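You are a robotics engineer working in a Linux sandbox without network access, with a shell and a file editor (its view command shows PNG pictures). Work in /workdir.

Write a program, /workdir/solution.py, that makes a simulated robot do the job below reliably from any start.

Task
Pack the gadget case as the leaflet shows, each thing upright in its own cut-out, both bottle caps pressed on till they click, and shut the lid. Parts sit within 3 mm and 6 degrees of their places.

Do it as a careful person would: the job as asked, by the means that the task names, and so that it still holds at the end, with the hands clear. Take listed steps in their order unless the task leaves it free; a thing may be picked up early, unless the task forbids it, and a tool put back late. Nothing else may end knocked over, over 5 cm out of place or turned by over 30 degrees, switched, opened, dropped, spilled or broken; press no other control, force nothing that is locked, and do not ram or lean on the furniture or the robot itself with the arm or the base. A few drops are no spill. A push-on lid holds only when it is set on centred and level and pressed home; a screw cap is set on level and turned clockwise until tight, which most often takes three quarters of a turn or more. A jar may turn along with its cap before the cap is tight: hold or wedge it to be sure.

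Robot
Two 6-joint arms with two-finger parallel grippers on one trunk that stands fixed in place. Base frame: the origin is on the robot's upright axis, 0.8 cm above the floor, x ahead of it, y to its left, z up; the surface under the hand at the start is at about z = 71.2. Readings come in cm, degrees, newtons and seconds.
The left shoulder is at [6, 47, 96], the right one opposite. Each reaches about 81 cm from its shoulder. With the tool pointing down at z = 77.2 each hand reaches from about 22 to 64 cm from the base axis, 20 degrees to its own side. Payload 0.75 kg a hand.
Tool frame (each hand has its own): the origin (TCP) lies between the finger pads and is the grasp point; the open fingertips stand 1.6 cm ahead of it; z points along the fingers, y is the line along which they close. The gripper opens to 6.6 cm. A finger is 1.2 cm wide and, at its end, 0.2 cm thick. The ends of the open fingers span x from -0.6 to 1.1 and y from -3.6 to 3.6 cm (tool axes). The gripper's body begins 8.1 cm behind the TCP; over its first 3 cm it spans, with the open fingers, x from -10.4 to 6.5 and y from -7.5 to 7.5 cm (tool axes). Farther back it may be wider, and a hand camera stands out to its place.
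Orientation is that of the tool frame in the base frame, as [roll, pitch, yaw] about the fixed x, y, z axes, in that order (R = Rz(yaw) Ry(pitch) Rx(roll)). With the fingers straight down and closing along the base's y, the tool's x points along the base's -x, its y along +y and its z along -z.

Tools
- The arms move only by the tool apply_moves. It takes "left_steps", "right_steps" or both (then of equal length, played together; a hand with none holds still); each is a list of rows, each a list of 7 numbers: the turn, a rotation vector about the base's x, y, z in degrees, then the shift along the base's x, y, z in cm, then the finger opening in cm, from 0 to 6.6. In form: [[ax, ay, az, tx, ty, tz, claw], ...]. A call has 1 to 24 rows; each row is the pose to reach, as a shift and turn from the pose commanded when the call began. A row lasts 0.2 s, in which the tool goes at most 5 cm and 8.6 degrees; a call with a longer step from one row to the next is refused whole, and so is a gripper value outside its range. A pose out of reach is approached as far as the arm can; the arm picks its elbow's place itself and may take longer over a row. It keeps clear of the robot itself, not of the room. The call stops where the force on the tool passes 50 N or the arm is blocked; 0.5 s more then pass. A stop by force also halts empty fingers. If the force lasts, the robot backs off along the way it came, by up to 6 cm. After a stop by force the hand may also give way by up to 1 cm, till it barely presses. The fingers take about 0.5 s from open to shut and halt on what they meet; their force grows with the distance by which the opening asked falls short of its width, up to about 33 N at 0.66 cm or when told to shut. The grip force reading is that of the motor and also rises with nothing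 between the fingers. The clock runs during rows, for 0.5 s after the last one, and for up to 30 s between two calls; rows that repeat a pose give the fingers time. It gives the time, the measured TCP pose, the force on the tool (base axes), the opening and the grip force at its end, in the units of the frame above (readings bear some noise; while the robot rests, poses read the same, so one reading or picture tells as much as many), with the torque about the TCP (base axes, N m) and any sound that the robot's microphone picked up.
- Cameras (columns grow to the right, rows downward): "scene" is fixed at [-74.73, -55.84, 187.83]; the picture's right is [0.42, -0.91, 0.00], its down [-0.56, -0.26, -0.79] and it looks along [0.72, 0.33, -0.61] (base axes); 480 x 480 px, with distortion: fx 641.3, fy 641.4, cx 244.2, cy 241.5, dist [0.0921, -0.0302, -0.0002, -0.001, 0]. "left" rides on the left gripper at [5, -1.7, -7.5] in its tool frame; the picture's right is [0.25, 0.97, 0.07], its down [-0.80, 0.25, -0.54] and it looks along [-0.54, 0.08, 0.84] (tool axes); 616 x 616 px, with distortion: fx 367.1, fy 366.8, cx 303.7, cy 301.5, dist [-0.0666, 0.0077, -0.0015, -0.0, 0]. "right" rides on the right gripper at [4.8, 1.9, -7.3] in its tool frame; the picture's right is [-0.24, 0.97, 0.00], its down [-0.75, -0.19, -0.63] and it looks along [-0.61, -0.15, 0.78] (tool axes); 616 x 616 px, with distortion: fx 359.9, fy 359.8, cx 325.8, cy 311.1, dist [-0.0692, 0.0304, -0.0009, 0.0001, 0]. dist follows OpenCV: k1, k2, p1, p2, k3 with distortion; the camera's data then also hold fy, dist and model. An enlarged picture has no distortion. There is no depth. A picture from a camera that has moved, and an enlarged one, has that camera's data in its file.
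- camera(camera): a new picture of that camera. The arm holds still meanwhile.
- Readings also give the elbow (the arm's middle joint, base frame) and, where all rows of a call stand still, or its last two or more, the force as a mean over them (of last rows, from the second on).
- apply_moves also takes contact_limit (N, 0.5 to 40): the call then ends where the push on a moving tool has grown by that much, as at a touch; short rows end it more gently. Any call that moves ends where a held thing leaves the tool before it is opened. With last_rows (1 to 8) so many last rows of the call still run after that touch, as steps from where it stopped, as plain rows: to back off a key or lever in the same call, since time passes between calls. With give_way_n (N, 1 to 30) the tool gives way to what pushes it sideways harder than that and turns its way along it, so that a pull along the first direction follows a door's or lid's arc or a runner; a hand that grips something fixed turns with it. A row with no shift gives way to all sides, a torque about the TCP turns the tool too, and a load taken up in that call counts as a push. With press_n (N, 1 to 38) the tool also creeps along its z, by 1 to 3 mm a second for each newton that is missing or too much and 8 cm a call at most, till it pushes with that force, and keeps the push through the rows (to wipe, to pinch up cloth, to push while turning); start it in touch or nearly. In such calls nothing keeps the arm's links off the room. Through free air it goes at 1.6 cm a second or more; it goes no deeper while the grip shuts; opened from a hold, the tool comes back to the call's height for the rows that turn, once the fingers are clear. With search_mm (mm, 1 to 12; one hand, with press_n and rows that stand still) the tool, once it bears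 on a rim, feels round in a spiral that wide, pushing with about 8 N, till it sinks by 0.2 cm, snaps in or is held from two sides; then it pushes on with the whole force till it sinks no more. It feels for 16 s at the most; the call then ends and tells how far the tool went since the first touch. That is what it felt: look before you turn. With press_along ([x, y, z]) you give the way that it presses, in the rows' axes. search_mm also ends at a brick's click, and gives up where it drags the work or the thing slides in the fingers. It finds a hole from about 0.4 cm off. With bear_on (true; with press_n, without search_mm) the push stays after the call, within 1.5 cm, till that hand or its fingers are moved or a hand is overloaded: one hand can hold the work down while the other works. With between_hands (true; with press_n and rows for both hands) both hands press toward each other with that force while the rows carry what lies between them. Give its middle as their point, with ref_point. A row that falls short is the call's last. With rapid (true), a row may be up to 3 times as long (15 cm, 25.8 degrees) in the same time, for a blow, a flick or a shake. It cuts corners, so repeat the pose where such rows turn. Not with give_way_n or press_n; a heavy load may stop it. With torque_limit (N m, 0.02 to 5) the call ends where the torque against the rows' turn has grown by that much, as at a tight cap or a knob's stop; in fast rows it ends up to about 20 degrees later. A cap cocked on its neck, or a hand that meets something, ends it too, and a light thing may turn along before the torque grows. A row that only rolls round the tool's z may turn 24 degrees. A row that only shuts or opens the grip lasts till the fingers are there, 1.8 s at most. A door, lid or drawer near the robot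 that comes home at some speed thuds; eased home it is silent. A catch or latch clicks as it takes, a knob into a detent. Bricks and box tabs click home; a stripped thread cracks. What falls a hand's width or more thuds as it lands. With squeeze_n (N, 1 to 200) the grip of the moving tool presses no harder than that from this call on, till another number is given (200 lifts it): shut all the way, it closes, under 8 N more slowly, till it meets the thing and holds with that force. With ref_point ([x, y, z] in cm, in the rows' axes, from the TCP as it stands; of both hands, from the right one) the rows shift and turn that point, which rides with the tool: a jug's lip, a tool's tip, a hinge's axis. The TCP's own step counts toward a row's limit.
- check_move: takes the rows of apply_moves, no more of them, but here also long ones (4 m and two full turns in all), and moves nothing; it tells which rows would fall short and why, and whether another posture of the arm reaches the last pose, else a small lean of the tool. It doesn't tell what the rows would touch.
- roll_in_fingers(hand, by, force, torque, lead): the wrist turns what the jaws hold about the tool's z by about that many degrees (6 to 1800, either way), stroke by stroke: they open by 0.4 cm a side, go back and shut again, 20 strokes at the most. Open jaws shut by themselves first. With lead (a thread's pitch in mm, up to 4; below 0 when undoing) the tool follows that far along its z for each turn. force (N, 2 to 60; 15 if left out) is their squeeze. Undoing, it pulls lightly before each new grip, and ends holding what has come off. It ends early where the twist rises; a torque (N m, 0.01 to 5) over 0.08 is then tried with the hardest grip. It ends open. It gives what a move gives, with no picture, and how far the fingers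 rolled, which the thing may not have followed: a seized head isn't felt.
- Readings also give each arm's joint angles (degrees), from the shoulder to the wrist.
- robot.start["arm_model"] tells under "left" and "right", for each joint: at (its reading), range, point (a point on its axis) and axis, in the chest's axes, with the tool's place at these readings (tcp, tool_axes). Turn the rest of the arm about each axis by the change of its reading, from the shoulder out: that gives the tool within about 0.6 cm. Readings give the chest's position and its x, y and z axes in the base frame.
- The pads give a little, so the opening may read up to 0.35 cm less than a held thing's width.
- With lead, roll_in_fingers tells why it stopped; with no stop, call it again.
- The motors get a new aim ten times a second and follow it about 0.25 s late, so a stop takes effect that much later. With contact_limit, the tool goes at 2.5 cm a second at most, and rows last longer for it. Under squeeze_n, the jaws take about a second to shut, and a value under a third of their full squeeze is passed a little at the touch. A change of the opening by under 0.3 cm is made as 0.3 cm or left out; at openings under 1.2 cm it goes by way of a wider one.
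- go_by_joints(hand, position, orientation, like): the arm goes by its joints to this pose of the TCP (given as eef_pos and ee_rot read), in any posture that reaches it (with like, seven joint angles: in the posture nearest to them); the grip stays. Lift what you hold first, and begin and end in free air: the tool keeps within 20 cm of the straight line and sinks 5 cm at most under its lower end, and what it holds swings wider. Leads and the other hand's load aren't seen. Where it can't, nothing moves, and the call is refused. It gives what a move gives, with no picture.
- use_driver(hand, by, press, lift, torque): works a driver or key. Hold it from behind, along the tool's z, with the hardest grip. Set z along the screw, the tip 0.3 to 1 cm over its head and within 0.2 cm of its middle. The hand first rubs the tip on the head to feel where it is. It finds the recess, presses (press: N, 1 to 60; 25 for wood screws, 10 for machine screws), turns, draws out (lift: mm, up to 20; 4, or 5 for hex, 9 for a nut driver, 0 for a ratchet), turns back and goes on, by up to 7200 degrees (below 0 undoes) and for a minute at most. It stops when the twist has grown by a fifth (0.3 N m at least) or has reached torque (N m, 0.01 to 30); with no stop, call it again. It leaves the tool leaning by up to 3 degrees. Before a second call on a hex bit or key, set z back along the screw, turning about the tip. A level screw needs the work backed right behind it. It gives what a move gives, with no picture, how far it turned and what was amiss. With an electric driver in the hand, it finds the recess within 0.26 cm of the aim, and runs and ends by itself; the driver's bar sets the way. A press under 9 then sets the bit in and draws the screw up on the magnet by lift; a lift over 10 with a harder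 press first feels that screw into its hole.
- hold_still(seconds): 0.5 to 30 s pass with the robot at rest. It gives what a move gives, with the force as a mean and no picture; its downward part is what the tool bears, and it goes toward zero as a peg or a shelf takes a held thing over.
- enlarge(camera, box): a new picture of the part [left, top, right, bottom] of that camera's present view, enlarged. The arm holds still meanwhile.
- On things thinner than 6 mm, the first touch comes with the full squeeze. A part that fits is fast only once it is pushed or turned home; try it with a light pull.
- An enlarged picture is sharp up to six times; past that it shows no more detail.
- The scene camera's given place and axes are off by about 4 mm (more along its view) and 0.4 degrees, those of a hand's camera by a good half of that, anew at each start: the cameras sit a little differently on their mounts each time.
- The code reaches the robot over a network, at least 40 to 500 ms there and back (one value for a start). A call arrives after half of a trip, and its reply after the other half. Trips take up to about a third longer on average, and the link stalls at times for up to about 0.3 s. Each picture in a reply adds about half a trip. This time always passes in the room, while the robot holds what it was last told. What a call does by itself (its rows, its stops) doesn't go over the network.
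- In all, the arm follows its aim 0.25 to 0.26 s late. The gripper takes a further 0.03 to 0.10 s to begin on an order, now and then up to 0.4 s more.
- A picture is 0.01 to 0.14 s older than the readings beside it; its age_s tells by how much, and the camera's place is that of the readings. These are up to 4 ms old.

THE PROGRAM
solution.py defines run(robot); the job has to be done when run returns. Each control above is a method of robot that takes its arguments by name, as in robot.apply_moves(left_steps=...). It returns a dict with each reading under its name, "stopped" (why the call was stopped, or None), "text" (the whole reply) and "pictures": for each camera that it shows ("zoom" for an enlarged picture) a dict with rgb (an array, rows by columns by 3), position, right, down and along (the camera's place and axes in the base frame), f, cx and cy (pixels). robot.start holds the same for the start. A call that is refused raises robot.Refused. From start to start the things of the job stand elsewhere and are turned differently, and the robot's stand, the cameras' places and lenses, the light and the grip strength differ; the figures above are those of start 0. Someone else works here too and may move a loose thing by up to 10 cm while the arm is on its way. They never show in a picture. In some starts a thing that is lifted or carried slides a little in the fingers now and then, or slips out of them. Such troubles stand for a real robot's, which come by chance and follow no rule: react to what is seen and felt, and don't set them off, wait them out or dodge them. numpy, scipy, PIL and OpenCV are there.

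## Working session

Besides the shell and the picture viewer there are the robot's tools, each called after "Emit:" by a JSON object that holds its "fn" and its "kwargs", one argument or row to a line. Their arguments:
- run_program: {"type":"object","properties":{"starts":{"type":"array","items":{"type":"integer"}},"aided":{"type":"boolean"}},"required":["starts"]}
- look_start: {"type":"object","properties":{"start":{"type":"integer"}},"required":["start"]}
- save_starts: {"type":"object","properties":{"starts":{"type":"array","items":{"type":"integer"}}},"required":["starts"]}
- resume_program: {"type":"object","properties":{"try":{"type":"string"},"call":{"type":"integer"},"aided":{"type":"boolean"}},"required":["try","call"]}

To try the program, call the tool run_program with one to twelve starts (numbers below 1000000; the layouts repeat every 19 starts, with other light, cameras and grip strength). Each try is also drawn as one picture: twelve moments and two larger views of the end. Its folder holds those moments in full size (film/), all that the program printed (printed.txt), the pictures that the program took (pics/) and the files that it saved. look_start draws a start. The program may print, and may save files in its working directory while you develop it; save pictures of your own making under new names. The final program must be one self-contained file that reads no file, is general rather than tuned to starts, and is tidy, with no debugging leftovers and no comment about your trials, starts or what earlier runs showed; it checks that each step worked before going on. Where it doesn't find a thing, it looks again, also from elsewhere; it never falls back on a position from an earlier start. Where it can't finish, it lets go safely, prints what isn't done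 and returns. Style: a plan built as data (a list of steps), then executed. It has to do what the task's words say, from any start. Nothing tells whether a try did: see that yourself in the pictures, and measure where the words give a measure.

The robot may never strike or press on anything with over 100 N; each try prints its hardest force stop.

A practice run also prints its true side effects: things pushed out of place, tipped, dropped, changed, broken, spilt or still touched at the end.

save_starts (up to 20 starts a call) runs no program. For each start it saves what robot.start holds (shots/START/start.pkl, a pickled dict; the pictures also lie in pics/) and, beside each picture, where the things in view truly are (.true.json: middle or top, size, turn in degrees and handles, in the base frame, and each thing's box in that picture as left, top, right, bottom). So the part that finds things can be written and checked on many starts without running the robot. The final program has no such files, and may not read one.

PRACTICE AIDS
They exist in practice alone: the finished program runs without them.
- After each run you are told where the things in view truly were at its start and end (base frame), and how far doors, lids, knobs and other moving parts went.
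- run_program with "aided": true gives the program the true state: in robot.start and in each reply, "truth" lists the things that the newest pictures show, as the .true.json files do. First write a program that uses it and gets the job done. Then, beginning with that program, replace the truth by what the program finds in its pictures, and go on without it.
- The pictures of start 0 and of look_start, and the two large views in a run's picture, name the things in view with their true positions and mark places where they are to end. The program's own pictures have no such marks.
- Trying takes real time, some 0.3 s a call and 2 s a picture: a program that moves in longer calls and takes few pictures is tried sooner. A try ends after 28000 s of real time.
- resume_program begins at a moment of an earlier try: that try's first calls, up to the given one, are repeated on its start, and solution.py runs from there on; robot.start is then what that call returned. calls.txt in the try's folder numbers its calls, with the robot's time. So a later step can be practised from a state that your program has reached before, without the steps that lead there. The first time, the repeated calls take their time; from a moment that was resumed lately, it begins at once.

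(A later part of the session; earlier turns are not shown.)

```bash
cd /workdir && ls && wc -l src/*.py && cat build.sh && cat inject.py
```

```text
an1.py
an2.py
an3.py
build.sh
cache
cal_case.py
dev.py
e1.py
e2.py
e3.py
e4.py
e5.py
ed.py
ends.py
geo.py
inject.py
kin_fit.py
lib0.py
n.sh
off.py
pics
rec.py
replay.py
runs
shapefit.py
shots
show.py
solution.py
src
src_021
start0
t1.py
t10.py
t11.py
t12.py
t13.py
t14.py
t15.py
t16.py
t2.py
t20.py
t21.py
t22.py
t23.py
t24.py
t25.py
t26.py
t27.py
t28.py
t29.py
t3.py
t30.py
t31.py
t32.py
t33.py
t34.py
t35.py
t36.py
t37.py
t4.py
t5.py
t6.py
t7.py
t8.py
t9.py
tmp
tr.py
util.py
verify.py
x1.py
   153 src/a_geometry.py
   353 src/b_bodies.py
   275 src/c_vision.py
   342 src/d_arm.py
   127 src/e_space.py
   393 src/f_scene.py
   215 src/g_plan.py
   274 src/h_job.py
    29 src/z_run.py
  2161 total
#!/bin/sh
# build.sh [dev]
cd /workdir; python - "$@" <<'P'
import glob,sys
s='\n\n'.join(open(f).read() for f in sorted(glob.glob('src/[a-z]_*.py')))
for f in sys.argv[1:]: s+='\n\n'+open(f).read()
open('solution.py','w').write(s);compile(s,'solution.py','exec');print(s.count('\n'),'lines')
P
# ======== fault injection: lets each thing fall once, at a random moment of a carry
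_send=Arm.send;_DROPPED=set();_RND=[];HAZARD=1/50
def _send2(s,aims,**o):
    if not _RND: _RND.append(np.random.default_rng(int(abs(s.robot.start['left_eef_pos'][0])*1000)))
    hits=np.nonzero(_RND[0].random(len(aims))<HAZARD)[0]
    if not(s.load and s.claw==0 and s.load.name not in _DROPPED and len(hits) and len(aims)>4): return _send(s,aims,**o)
    k=min(hits[0],20);_DROPPED.add(s.load.name);r=s.robot;note('INJECT',s.load.name)
    class Once:
        def __getattr__(_,name):
            s.robot=r
            def call(**kw):
                rows=kw[s.name+'_steps'];rows=(rows+rows[-1:]*3)[:k+3]
                kw[s.name+'_steps']=rows[:k]+[x[:6]+[min(6.6,s.opening+(2 if s.load.is_soft else .9))] for x in rows[k:]]
                return {**r.apply_moves(**kw),'stopped':'the held thing left the tool'}
            return call
    s.robot=Once();return _send(s,aims,**o)
Arm.send=_send2
_tr0=Trouble.__init__
def _tr1(s,*a):
    _tr0(s,*a);_TROUBLES[-1]=_TROUBLES[-1].replace('the ','').replace(' slipped out of fingers',' OUT')[:34]
Trouble.__init__=_tr1
```

```bash
cd /workdir && cat src/h_job.py
```

```text
# ---------------------------------------------------------------- handling the things

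FIRMEST = 43
LID_DRAWN = 70


class Packer:
    """Carries out the steps of the plan."""

    def __init__(self, robot):
        self.scene, self.moved_aside = Scene(robot), set()

    def look_round(self):
        scene = self.scene
        for arm in scene.arms:
            arm.take_aim(max(2, 100 - arm.reading[2, 3]))
        for arm in scene.arms:
            arm.swing(scene.home(arm))
        scene.survey()

    def perch(self, arm, tool):
        """Goes to above a pose of the tool, just over the tops of the things, and looks."""
        rise = max(3, self.scene.bed + TALLEST + ROOM - arm.lowest(tool))
        self.scene.travel(arm, arm.solve(raised(tool, rise)))
        return arm.look()

    def pick_up(self, thing, grasp):
        scene, arm = self.scene, grasp.arm
        opening = arm.claw = min(WIDE_OPEN, grasp.width + 1.08 * grasp.play)
        planned = thing.pose @ grasp.tool

        def goal_in(view):
            if not scene.shows(view, thing):
                thing.put(None)
                raise Trouble(f"the {thing.name} is not where it was")
            if thing.is_packed or norm(untwist(inv(planned) @ thing.pose @ grasp.tool)[3:]) > 0.3:
                raise Trouble(f"the {thing.name} lies another way than it seemed")
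            return thing.pose @ grasp.tool

        goal = goal_in(self.perch(arm, planned))
        hover = thing.at(thing.handle.points)[:, 2].max() + 0.9 - arm.lowest(goal)
        arm.glide(backed(goal, hover))
        goal = goal_in(arm.look())
        arm.glide(backed(goal, hover - 0.3), goal, speed=4)
        arm.shut(7 if thing.is_soft else 200)
        if not 0.8 * grasp.width - 0.35 < arm.opening < grasp.width + 0.2 + 0.1 * scene.whim:
            arm.open(opening)
            raise Trouble(f"the fingers did not close on the {thing.name}")
        pads = pose(*Fingers.PAD)
        miss = untwist(inv(arm.pose @ pads) @ goal @ pads) * (1, 0, 1, 0, 1, 0)
        arm.load, arm.hold, thing.was_dropped = thing, pads @ twist(miss) @ inv(grasp.tool @ pads), False
        thing.put(arm.pose @ arm.hold, arm)

    def set_down(self, thing, stop):
        scene, arm = self.scene, thing.parent
        is_seat, hover = stop.depth > 0.5, stop.depth * Body.scale + 1
        # The insert comes down nearer to the divider than to the front wall, which is the higher.
        back = 0.25 * (is_seat and thing.is_soft)

        def goal(x=0., y=0., z=0.):
            return pose(*scene.case.pose[:3, :3] @ (x, y, z)) @ stop.pose @ inv(thing.local)

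        def take_in(view):
            is_seen = scene.shows_load(view)
            if stop.holder:
                scene.check_case(view)
            return is_seen

        def stir(radius):
            turn = np.linspace(0, 4 * math.pi, 23)
            circles = radius * np.sqrt(np.sin(turn / 4)) * np.exp(1j * turn) + np.linspace(back, 0, 23)
            arm.follow(arm.path([goal(at.real, at.imag, -0.1) for at in circles]), arm.push)

        is_seen = take_in(self.perch(arm, goal()))
        arm.glide(goal(z=hover), speed=5)
        if not (take_in(arm.look()) or is_seen or scene.whim > 1):
            raise Trouble(f"the {thing.name} is not seen in the fingers")
        arm.heard_click = False
        arm.glide(goal(back, z=hover - 0.4), goal(back, z=-0.1), speed=2.5,
                  push=2 if is_seat and not thing.is_soft else 0.7)
        if is_seat and (thing.is_soft or (thing.pose - stop.pose)[2, 3] > 0.35):
            stir(0.5 if thing.is_soft else 0.25)
        high = (thing.pose - stop.pose)[2, 3]
        if high > max(0.5, stop.depth - 1.1) and not arm.heard_click:
            arm.glide(goal(z=hover))
            raise Trouble(f"the {thing.name} stays {high:.1f} cm too high")
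        arm.load = None
        thing.put(stop.pose, stop.holder)
        arm.open(arm.opening + (2 if thing.is_soft else 0.8))
        self.inspect(arm, thing, is_seat)

    def inspect(self, arm, thing, is_seat=True):
        """Draws the hand back from a thing, and sees where it is and whether that is its seat."""
        scene = self.scene
        thing.has_clicked |= arm.heard_click and is_seat
        arm.glide(raised(arm.pose, max(4, scene.bed + TALLEST + ROOM - arm.lowest(arm.pose))), speed=6)
        if thing.has_clicked:
            thing.parent, thing.local = thing.seat.holder, thing.seat.local
            return
        view = arm.look()
        if thing.parent:
            scene.check_case(view)
        expected = thing.pose
        if not scene.shows(view, thing) or is_seat and not thing.is_packed:
            thing.put(expected)
            scene.examine(thing)

    def press(self, body, point, firmest):
        """Presses shut fingers on a point of a body, ever harder, till something clicks."""
        scene = self.scene
        arm, turn = best_touch(scene, [body.at(point)])
        arm.claw, arm.heard_click = 0., False
        scene.check_case(self.perch(arm, pose(*body.at(point)) @ turn))
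        tool = pose(*body.at(point)) @ turn
        arm.glide(raised(tool, 0.8))
        arm.glide(raised(tool, -0.1), speed=2, push=2)
        for push in range(6, firmest + 6, 4):
            if arm.heard_click or arm.force[2] > firmest or (tool - arm.pose)[2, 3] > 2.5:
                break
            arm.bear_down(push)
        arm.follow([arm.q] * 6, 2)
        return arm

    def carry(self, thing, aside=False):
        """Makes the next move on a thing's way to its seat, or aside; tells whether there is one."""
        move = best_way(self.scene, thing, aside)[1]
        if move:
            (self.set_down if thing.is_held else self.pick_up)(thing, move)
        return bool(move)

    def make_room(self, thing):
        """Takes up the nearest other thing that stands close by."""
        def distance(other):
            return norm(skin(other, other.pose)[:, None, :2] - skin(thing, thing.pose)[:, :2], axis=2).min()

        for other in sorted(self.scene.loose(thing, *self.moved_aside), key=lambda o: distance(o) - o.size[2] / 2):
            if distance(other) < 7 and self.carry(other, aside=True):
                self.moved_aside.add(other)
                return
        raise Trouble(f"no arm can take the {thing.name} to its place")

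    def advance(self, thing):
        """Takes a thing one move nearer to its seat, once all the others are in order."""
        scene = self.scene
        held = next((arm.load for arm in scene.arms if arm.load), None)
        missing = [other for other in (thing, *scene.things.values()) if other.local is None]
        if held:
            if not (held is thing and self.carry(thing) or self.carry(held, aside=True)):
                raise Trouble(f"there is no place for the {held.name}")
        elif missing:
            scene.search(missing[0])
        elif thing.is_stuck and scene.random.random() < 0.7:
            self.inspect(self.press(thing, thing.size * (0, 0, 1), 12), thing)
        elif not (any(scene.is_in_case(other) and self.carry(other, aside=True) for other in scene.loose(thing))
                  or self.carry(thing)):
            thing.was_dropped = False
            thing.note_seat()
            if not thing.is_packed:
                self.make_room(thing)

    def persist(self, act, is_done):
        """Acts till the work is done, in a new way after each trouble."""
        scene, reason = self.scene, "it does not stay so"
        scene.whim, self.moved_aside = 0., set()
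        for _ in range(40):
            if not is_done() and scene.whim < 3:
                try:
                    act()
                except Trouble as trouble:
                    scene.whim, reason = scene.whim + 0.25, trouble
        scene.whim = 0.
        if not is_done():
            raise Trouble(reason)

    def pack(self, *names):
        """Packs things in this order, but those last that need a relay or are hemmed in."""
        things = [self.scene.things[name] for name in names]
        while rest := [thing for thing in things if not thing.is_packed]:
            cost = cache(lambda thing: 0 if thing.local is None else best_way(self.scene, thing)[0])
            thing = next((thing for limit in (RELAY_COST + 1, np.inf) for thing in rest
                          if len(rest) > 1 and cost(thing) < limit), rest[0])
            self.persist(lambda: self.advance(thing), lambda: thing.is_packed)

    def press_home(self, name):
        cap = self.scene.things[name]

        def act():
            if cap.is_packed:
                self.inspect(self.press(cap, cap.size * (0, 0, 1), FIRMEST), cap)
                if not cap.has_clicked:
                    raise Trouble(f"the {cap.name} does not click")
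            else:
                self.advance(cap)

        self.persist(act, lambda: cap.is_packed and cap.has_clicked)

    def pull_lid(self):
        """Pinches a side wall of the open lid and draws it forward."""
        scene, lid = self.scene, self.scene.lid

        def tool(arm, angle, back=0.):
            point = moved(lid.sized(lid.opened(scene.case.pose, angle)), np.array([-13.5, 13.2 * arm.side, 1]))
            return pose(*point, heading(scene.case.pose), -82) @ FINGERS_DOWN @ pose(*-Fingers.PAD - (0, 0, back))

        angles = lid.angle + (LID_DRAWN - lid.angle) * eased(20)
        arm = max(scene.arms, key=lambda arm: 20 * scene.whim * scene.random.random()
                  + min(leeway(arm.solve(tool(arm, angle))) for angle in angles))
        arm.claw = 2.5
        scene.travel(arm, arm.solve(tool(arm, lid.angle, 5)))
        fit = scene.sight(lid, arm.look(), lid.pose, 0.3, 1)
        if fit.match < SURE or abs(untwist(inv(lid.pose) @ fit.pose)[1]) > 0.7:
            raise Trouble("the lid is not where it was")
        arm.glide(tool(arm, lid.angle), speed=4)
        arm.shut(7)
        arm.follow(arm.path([tool(arm, angle) for angle in angles]))
        arm.open(2)
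        arm.glide(tool(arm, LID_DRAWN, 12), speed=5)
        lid.turn_to(scene.case, LID_DRAWN)

    def lower_lid(self):
        """Eases the half shut lid down with the fingertips on its top."""
        scene, lid = self.scene, self.scene.lid
        spot = np.array([-17.6, math.copysign(7, scene.case.pose[1, 3]), 3.8])
        points = [moved(lid.sized(lid.opened(scene.case.pose, angle)), spot)
                  for angle in np.linspace(max(lid.angle, LID_DRAWN) + 4, 2, 22)]
        arm, turn = best_touch(scene, points)
        arm.claw = 0.
        scene.travel(arm, arm.solve(raised(pose(*points[0]), 3) @ turn))
        arm.glide(pose(*points[0]) @ turn)
        arm.heard_click = False
        arm.follow(arm.path([pose(*point) @ turn for point in points]))
        arm.glide(raised(arm.pose, 4))
        lid.has_clicked |= arm.heard_click

    def shut_lid(self):
        scene, lid = self.scene, self.scene.lid

        def act():
            arm = scene.arms[int(scene.case.pose[1, 3] < 0)]
            scene.check_lid(arm)
            if lid.angle > LID_DRAWN + 15:
                self.pull_lid()
            elif lid.angle > 6:
                self.lower_lid()
            elif not lid.has_clicked:
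                arm = self.press(lid, np.array([-17.8, arm.side, 3.8]), FIRMEST)
                arm.glide(raised(arm.pose, 4))
                lid.has_clicked = arm.heard_click
                if not lid.has_clicked:
                    raise Trouble("the lid does not click")
                scene.check_lid(arm)

        self.persist(act, lambda: lid.has_clicked and lid.angle <= 6)

    def stand_clear(self):
        for arm in self.scene.arms:
            self.scene.travel(arm, self.scene.home(arm))

    def let_go(self):
        """Sets down what is held, on a tray or else where the hand is, and stands clear."""
        scene = self.scene
        for arm in scene.arms:
            with suppress(Trouble):
                self.persist(lambda: self.carry(arm.load, aside=True), lambda: not arm.load)
            with suppress(Trouble):
                if arm.load:
                    frame = arm.load.pose
                    turn = pose(*-frame[:3, 3]) @ frame
                    rest = Relief(scene, arm.load).resting_heights(turn, frame[None, :3, 3])[0]
                    arm.glide(raised(arm.pose, rest - frame[2, 3]), speed=3, push=1)
                    arm.load.put(arm.load.pose)
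                    arm.load = None
                    arm.open(arm.opening + 1)
        self.persist(self.stand_clear, lambda: all(abs(arm.q - scene.home(arm)).max() < 5 for arm in scene.arms))
```

```bash
cd /workdir && cat src/g_plan.py src/z_run.py src/e_space.py
```

```text
# ---------------------------------------------------------------- choosing grasps and stops

# tool: the tool's pose in the thing's frame. play: how much wider than the thing the fingers open.
Grasp = namedtuple("Grasp", "arm tool width play risk", defaults=(1.2, 0.))
RELAY_COST = 3.


def grasps(thing, arm, any_way):
    """Grasps on opposite sides of a thing, from its top or from any way about the line between the pads."""
    points = thing.handle.points
    low, high = points[:, 2].min(), points[:, 2].max()
    height = 1.05 if thing.seat.holder.colour else max(thing.seat.depth + 0.8, low + 0.85, high - 1.2)
    yaws = (0,) if thing.is_round else (0, 90, 180, 270)
    sides = [(pose(z=height * thing.scale, yaw=yaw), range(-55, 56, 5)) for yaw in yaws]
    if any_way:
        turns = [pose(yaw=yaw) for yaw in yaws] + (FACES[3:5] if len(thing.solids) == 1 else [])
        sides += [(pose(z=(low + high) / 2 * thing.scale) @ turn, range(0, 360, 15)) for turn in turns]
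    found = []
    for side, tilts in sides:
        length, width, _ = np.ptp(points @ side[:3, :3], axis=0) * thing.scale
        shifts = (-0.2 * length, 0, 0.2 * length) if length > 5 else (0,)
        found += [Grasp(arm, side @ pose(shift, pitch=180 + tilt) @ pose(*-Fingers.PAD), width)
                  for shift in shifts for tilt in tilts if width < WIDE_OPEN - 0.75]
    return found


def tight_grasps(scene, thing, options, obstacles):
    """Variants of the grasps, askew and with little play, that find room where the thing lies."""
    points, pads, found = thing.handle.points * thing.scale, pose(*Fingers.PAD), []
    across = points.min(0) + points.max(0) - 2 * points
    points = np.concatenate([points + share * across * axis for axis in np.eye(3) for share in np.arange(0, 0.5, 0.07)])
    options = [option for option in options if (thing.pose @ option.tool)[2, 2] < -0.5]
    for k in scene.random.permutation(20 * len(options))[:1500]:
        arm, tool = options[k % len(options)][:2]
        x, z, roll = scene.random.uniform((-0.5, -0.35, -30), (0.5, 0, 30))
        tool = tool @ pads @ pose(0 if thing.is_round else x, 0, z, roll=roll) @ inv(pads)
        x, y, z = (moved(inv(tool), points) - Fingers.TIP).T
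        y = y[(z < 0) & (abs(x) < 0.6 - 0.3 * z)]
        grasp = Grasp(arm, tool @ pose(y=(y.min() + y.max()) / 2), round(np.ptp(y), 1), 0.7, abs(roll) / 10)
        tool = thing.pose @ grasp.tool
        q, opening = arm.solve_roughly(tool), grasp.width + grasp.play
        if (leeway(q) > 3 and opening < WIDE_OPEN
                and obstacles.clearance(arm.true_frames(q), swept(arm.balls(opening), tool)) > least_gap(scene)):
            found.append(grasp)
    return found[:100]


def least_gap(scene):
    return TIGHT - 0.12 * scene.whim


def efforts(thing, options, frames):
    """The cost of having the thing at each frame, in each of its like turns, with each grasp."""
    turned = frames[:, None] @ np.array([pose(yaw=yaw) for yaw in thing.same])
    floors = (frames[:, 2, :3] @ thing.points.T * thing.scale + frames[:, 2, 3:]).min(1)[:, None]
    costs = np.full(turned.shape[:2] + (len(options),), np.inf)
    for k, (arm, tool, width, _, risk) in enumerate(options):
        tools = turned @ tool
        tilt = np.degrees(np.arccos(np.clip(-tools[..., 2, 2], -1, 1)))
        fine = (tilt < 56) & (tools[..., 2, :] @ (*BRACKET[:3], 1) > floors + BRACKET[3] - 0.2)
        spare = np.minimum(*(leeway(arm.solve_roughly(raised(tools[fine], z))) for z in (0, 9))) - 3
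        sight = (tool @ arm.mount)[:3, 3]
        blind = math.exp(-(norm(sight[:2]) / 2.5) ** 2) * (2 if thing.size[2] > 0.7 * thing.size[0] else 0.3)
        awkward = risk + blind + max(0, 2 * (width - 5)) + 0.5 * norm(moved(tool, Fingers.PAD)[:2])
        costs[fine, k] = np.where(spare > 0, (tilt[fine] / 30) ** 2 + np.exp(-abs(spare) / 3) + awkward, np.inf)
    return costs


def relay_stops(scene, thing, faces):
    """Level places that bear the thing on these faces and have room for it: on the trays or the case."""
    relief, back = Relief(scene, thing), inv(scene.case.sized(scene.case.pose))
    highest = widened(relief.height + relief.gap, 0.6 / relief.CELL)
    bearing = relief.height * relief.is_firm

    def spots(body, spacing, counts, turn):
        frame = back @ body.sized(body.pose)
        points = moved(frame, spacing * np.array(list(product(*(range(-n, n + 1) for n in (*counts, 0))))))
        return [(x, y, heading(frame) + yaw) for x, y, _ in points for yaw in range(0, 360, turn)]

    places = spots(scene.case, 0.6, (16, 22), 15) + [spot for tray in scene.trays for spot in spots(tray, 1.5, (9, 9), 15)]
    np.random.default_rng(0).shuffle(places)
    places = [spot for body in (*scene.case.family()[1:], thing) for spot in spots(body, 0, (0, 0), 45)] + places
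    ways, stops = np.exp(1j * np.radians(np.arange(0, 360, 15))), []

    @cache
    def footprint(length, width, radius, yaw):
        outline = moved(pose(yaw=yaw), ring((length, width), radius, 0))[:, :2] * 0.98 / relief.CELL
        area = np.zeros((161, 161), np.uint8)
        for share, value in ((1, 1), (1 - 0.5 / min(length, width), 2)):
            cv2.fillConvexPoly(area, np.int32(share * outline + 80.5), value)
        rows, columns = np.array(np.nonzero(area)) - 80
        return (rows * len(highest) + columns, area[area > 0] == 2,
                relief.CELL * (np.outer(columns, ways.real) + np.outer(rows, ways.imag)))

    for face in faces:
        low, high = (f(moved(face, thing.points), 0) for f in (np.min, np.max))
        length, width, _ = high - low
        rolls = thing.is_round and lean(face) > 45
        margin, found = min(1., 0.28 * min(length, width)), []
        for x, y, yaw in places:
            cells, sole, spans = footprint(length, width, length * (thing.is_round and not rolls), yaw)
            cells = cells + relief.cells(np.array([x, y]))
            rest = highest.take(cells, mode="clip").max()
            if 0.5 < rest < 1.2 or rest > 6:
                continue
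            borne = sole & (bearing.take(cells, mode="clip") > rest - 0.05)
            if (borne == sole).all() or not rolls and spans[borne].max(0, initial=0).min() > margin:
                stop = Stop(scene.case, pose(x, y, rest, yaw) @ pose(*-(low + high)[:2] / 2, -low[2]) @ face, 0.)
                found.append(stop if rest > 1 else Stop(None, stop.pose, 0.3))
                if len(found) * len(faces) >= (400 if thing.is_round else 1200):
                    break
        stops += found
    return stops


def crowding(scene, stop):
    """The cost of leaving a thing at a stop for a while: it has to be on a tray, away from the others."""
    if stop.holder or lean(stop.pose) > 5:
        return np.inf
    return sum(8 * math.exp(-(norm(thing.middle - stop.pose[:3, 3]) / 7) ** 2)
               for thing in scene.loose())


def best_way(scene, thing, aside=False):
    """The cost of the way to the thing's seat, or aside, and its first move: a grasp or, if it is held, a stop.

    The way may pass stops where the thing is taken anew."""
    obstacles, is_upright = scene.obstacles(Tray.FLOOR, thing), not thing.has_fallen or thing.is_soft

    @cache
    def hand(arm, opening):
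        return arm.balls(min(WIDE_OPEN, opening))

    def check(stop, turn, option):
        arm, tool, width, play, _ = options[option]
        tool = stops[stop].pose @ pose(yaw=thing.same[turn]) @ tool
        balls = swept(hand(arm, width + (0.5 if stop == 1 else play)), tool)
        gap = obstacles.clearance(arm.frames(arm.angles(tool)), balls)
        costs[stop, turn, option] += np.inf if gap < least_gap(scene) else max(0, 10 * (0.5 - gap))
        checked[stop, turn, option], table[stop, option] = True, costs[stop, :, option].min()

    all_faces = FACES[:1 if is_upright else 2 if thing.is_round else 5]
    attempts = [([], RELAY_COST + 1), (FACES[:1], 12), (all_faces, 100)]
    for faces, limit in attempts:
        options = [grasp for arm in scene.arms for grasp in grasps(thing, arm, len(faces) > 1)]
        if thing.is_held:
            options.append(Grasp(thing.parent, inv(thing.local), thing.parent.opening))
        elif faces is all_faces and (thing.has_fallen or scene.whim):
            options += tight_grasps(scene, thing, options, obstacles)
        stops = [Stop(None, thing.pose, 0), thing.seat] + (relay_stops(scene, thing, faces) if faces else [])
        finish = np.array([crowding(scene, stop) if aside else 0 if stop is thing.seat else np.inf for stop in stops])
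        costs = efforts(thing, options, np.array([stop.pose for stop in stops]))
        costs += scene.whim * scene.random.random(len(options))
        # Held by its tab's thin side, the insert is too short to come to rest on the posts.
        costs[1, :, [thing.is_soft and option.width < 2 for option in options]] = np.inf
        checked = np.zeros(costs.shape, bool)
        if thing.is_held:
            costs[0], costs[0, 0, -1], checked[0] = np.inf, 0, True
        table = costs.min(1)
        for _ in range(400):
            total, visits = cheapest_chain(table, finish)
            if total > limit:
                break
            visits = [(stop, costs[stop, :, option].argmin(), option) for stop, option in visits]
            if all(checked[visit] for visit in visits):
                stop, turn, option = visits[thing.is_held]
                turn = pose(yaw=thing.same[turn])
                if thing.is_held:
                    return total, stops[stop]._replace(local=stops[stop].local @ turn)
                return total, options[option]._replace(tool=turn @ options[option].tool)
            for stop, turn, option in (visit for visit in visits if not checked[visit]):
                check(stop, turn, option)
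                if costs[stop, turn, option] == np.inf:
                    others = np.argwhere(~checked[stop] & np.isfinite(costs[stop]))
                    for other in others[np.argsort(abs(others - (turn, option)).sum(1))[:20 if stop < 2 else 0]]:
                        check(stop, *other)
    return np.inf, None


def cheapest_chain(table, finish):
    """The cost and the visits (stop, grasp) of the best way from stop 0 to one where it may finish."""
    stops, options = map(np.arange, table.shape)
    total, rounds = finish, []
    for _ in range(4):
        onward = np.r_[np.inf, np.minimum(finish, total + RELAY_COST)[1:]]
        left = (table + onward[:, None]).argmin(0)
        rest = table[left, options] + onward[left]
        taken = (table + rest).argmin(1)
        total = table[stops, taken] + rest[taken]
        rounds.append((taken, left, onward == finish))
    stop, visits = 0, []
    for taken, left, ends in reversed(rounds):
        option = taken[stop]
        visits += [(stop, option), (left[option], option)]
        stop = left[option]
        if ends[stop]:
            break
    return total[0], visits


def best_touch(scene, points):
    """An arm and a turn of its tool, as upright as can be, that take the fingertips to the points."""
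    turns = [pose(yaw=yaw, pitch=tilt) @ pose(yaw=spin) @ FINGERS_DOWN
             for yaw, tilt, spin in product(range(0, 360, 20), range(0, 56, 4), range(0, 360, 45))]
    turns = np.array([turn @ pose(*Fingers.HALF_END * np.clip(8 * turn[2, :3], -1, 1) - Fingers.TIP) for turn in turns])
    places = np.array([pose(*point) for point in (*points, points[0] + (0, 0, 4))])
    spare = np.array([leeway(arm.solve_roughly(places @ turns[:, None])).min(1) for arm in scene.arms]) - 3
    costs = 8 * (1 + turns[:, 2, 2]) + 3 * abs(turns[:, 2, 0]) + np.exp(-spare / 3)
    costs += scene.whim * scene.random.random(costs.shape)
    obstacles = scene.obstacles(Tray.FLOOR)
    for side, k in sorted(np.argwhere(spare > 0), key=lambda index: costs[tuple(index)]):
        arm, tool = scene.arms[side], raised(places[0], 1) @ turns[k]
        if obstacles.clearance(arm.frames(arm.angles(tool)), swept(arm.balls(0), tool)) > 0.4:
            return arm, turns[k]
    raise Trouble("no arm reaches there to press")
# ---------------------------------------------------------------- the plan

PLAN = [
    (Packer.look_round,),
    (Packer.pack, "battery bank", "mouse", "folding charger", "fast charger"),
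    (Packer.pack, "mist bottle", "adaptor", "cologne", "flashlight", "lip balm"),
    (Packer.pack, "blue cap"),
    (Packer.press_home, "blue cap"),
    (Packer.pack, "gold cap"),
    (Packer.press_home, "gold cap"),
    (Packer.pack, "insert"),
    (Packer.pack, "earbud case", "mint tin", "card reader", "cable reel"),
    (Packer.shut_lid,),
    (Packer.stand_clear,),
]


def run(robot):
    packer = Packer(robot)
    for done, (action, *names) in enumerate(PLAN):
        try:
            action(packer, *names)
        except (Trouble, robot.Refused) as trouble:
            print(f"Stopped because {trouble}. Not done:")
            for action, *names in PLAN[done:]:
                print(" ", action.__name__.replace("_", " "), ", ".join(names))
            with suppress(Trouble, robot.Refused):
                packer.let_go()
            return
# ---------------------------------------------------------------- keeping clear

TALLEST = 7.5
ROOM, TIGHT = 1.6, 0.2


def skin(body, frame):
    """Balls of no size on a body's outline, for clearance tests."""
    rings = [along(ring(body.size, body.size[0] * body.is_round, z), 0.8)[0]
             for z in np.linspace(0, body.solids[0].points[:, 2].max(), 3)]
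    return np.pad(moved(body.sized(frame), np.concatenate(rings)), ((0, 0), (0, 1)))


class Obstacles:
    """The bodies where they are now, over a level floor."""

    def __init__(self, bodies, floor):
        self.floor = floor
        pieces = [(body.pose, body.scale, solid) for body in bodies for solid in body.solids]
        corners = [moved(frame, scale * solid.points) for frame, scale, solid in pieces]
        self.low, self.high = (np.reshape([f(c, 0) for c in corners], (-1, 3)) for f in (np.min, np.max))
        self.certainty = np.array([solid.certainty for _, _, solid in pieces])
        self.facets = np.reshape([frame[:3, :3] @ FACETS for frame, _, _ in pieces], (-1,) + FACETS.shape)
        self.support = np.reshape([(c @ f).max(0) for c, f in zip(corners, self.facets)],
                                  (-1, FACETS.shape[1]))

    def clearance(self, frames, balls):
        """The gap, up to ROOM, round a forearm and the balls that ride on its tool."""
        centres = np.r_[moved(frames[6], balls[:, :3]), np.linspace(*frames[2:4, :3, 3], 7)]
        radii = np.r_[balls[:, 3], [4.] * 7]
        reach = (radii + ROOM)[:, None, None]
        i, j = np.nonzero(((centres[:, None] + reach > self.low)
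                           & (centres[:, None] - reach < self.high)).all(2))
        gaps = ((centres[i, None] @ self.facets[j])[:, 0] - self.support[j]).max(1) - radii[i]
        gaps = np.maximum(gaps, TIGHT + self.certainty[j] * (gaps - TIGHT))
        return min(gaps.min(initial=ROOM), (centres[:, 2] - radii).min() - self.floor)


def swept(balls, tool):
    """The balls of a hand on its way from above down to just over this pose."""
    near, nearer = ((inv(tool) @ backed(tool, way))[:3, 3] for way in (2.5, 0.5))
    return np.concatenate([balls + (*near, 0), balls + (*nearer, 0)]
                          + [balls[balls[:, 3] > 0] + (*(near + rise * tool[2, :3]), 0)
                             for rise in np.arange(1.5, 8, 1.5)])


def widened(image, radius):
    return cv2.dilate(image, cv2.getStructuringElement(cv2.MORPH_ELLIPSE, (2 * round(radius) + 1,) * 2))


class Relief:
    """What a thing would come down on: maps in the case's unscaled frame.

    They give the height, the gap to be left over it, and whether it is firm and level."""

    CELL, HALF = 0.2, 75

    def __init__(self, scene, thing):
        self.frame = scene.case.sized(scene.case.pose)
        low, high = (f(thing.solids[0].points, 0) * thing.scale for f in (np.min, np.max))
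        self.rind = min(0.7, (high - low).min() / 2)
        self.core = np.array(list(product(*(np.linspace(a, b, 2 + int(b - a))
                                            for a, b in zip(low + self.rind, high - self.rind)))))
        back, firm = inv(self.frame), scene.trays + scene.case.family()
        maps = np.zeros((round(2 * self.HALF / self.CELL),) * 2 + (3,), np.float32)

        def paint(points, *values):
            corners = np.int32((points[:, :2] + self.HALF) / self.CELL + 0.5)
            cv2.fillConvexPoly(maps, cv2.convexHull(corners), values)

        maps[..., 1] = 2
        for body in scene.trays + sorted(scene.bodies(thing), key=lambda body: body.pose[2, 3]):
            frame, is_firm = back @ body.sized(body.pose), int(body in firm)
            for solid in body.solids:
                points = moved(frame, solid.points)
                paint(points, points[:, 2].max(), 1 - is_firm, 0)
                paint(points[solid.points[:, 2] > solid.points[:, 2].max() - 0.01],
                      points[:, 2].max(), 1 - is_firm, is_firm)
            for cut_out in body.cut_outs if is_firm else ():
                mouth = moved(frame, cut_out.rings[2])
                paint(mouth, mouth[0, 2] - 0.8, 0, 0)
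        self.height, self.gap, self.is_firm = cv2.split(maps)
        self.ground = widened(self.height, 0.4 / self.CELL)

    def cells(self, points):
        x, y = np.moveaxis(np.int32((points[..., :2] + self.HALF) / self.CELL + 0.5), -1, 0)
        return y * len(self.height) + x

    def resting_heights(self, turn, places):
        """How high in the room the thing rests at each place when it has this turn."""
        back, points = inv(self.frame), moved(turn, self.core)
        round_about = self.cells(points @ back[:3, :3].T) - self.cells(np.zeros(2))
        under = self.ground.take(self.cells(moved(back, places))[:, None] + round_about, mode="clip")
        return self.frame[2, 3] + self.rind + (Body.scale * under - points[:, 2]).max(1)


def route(arm, goal, obstacles, balls):
    """Joint readings to pass on a clear way to the goal: the shortest of some random detours.

    A load is kept over the bed."""
    lever = np.array([1, 0.9, 0.6, 0.3, 0.3, 0.2])
    nearest = min(36, arm.pose[0, 3] - 2, arm.true_frames(goal)[6, 0, 3] - 2) if arm.load else 17

    def clearance(q):
        frames = arm.true_frames(q)
        return min(obstacles.clearance(frames, balls), frames[6, 0, 3] - nearest)

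    ends = [(q, clearance(q)) for q in (arm.q, goal)]

    def is_clear(way):
        points = np.concatenate([np.linspace(a, b, 2 + int(norm((b - a) * lever) / 1.5))
                                 for a, b in zip(way, way[1:])])
        return all(clearance(q) > min(ROOM, *(gap + 0.1 * norm((q - end) * lever)
                                              for end, gap in ends)) - 0.4
                   for q in random.permutation(points))

    random = np.random.default_rng(0)
    ways = [np.array([arm.q, goal])]
    for size in np.linspace(2, 22, 400):
        shares = np.sort(random.uniform(-0.15, 1.15, random.integers(1, 3))).clip(0, 1)
        detour = random.normal((0, -1, 0.5, 0, 0, 0), (0.3, 0.6, 0.7, 0.3, 0.7, 1.5), (len(shares), 6))
        stops = arm.q + np.outer(shares, goal - arm.q) + size * detour
        ways.append(np.array([arm.q, *stops.clip(JOINT_RANGE[0] + 3, JOINT_RANGE[1] - 3), goal]))
    for way in sorted(ways, key=lambda w: norm(np.diff(w, axis=0) * lever, axis=1).sum() + 4 * len(w)):
        if is_clear(way):
            return way[1:]
    raise Trouble(f"the {arm.name} arm has no clear way")
```

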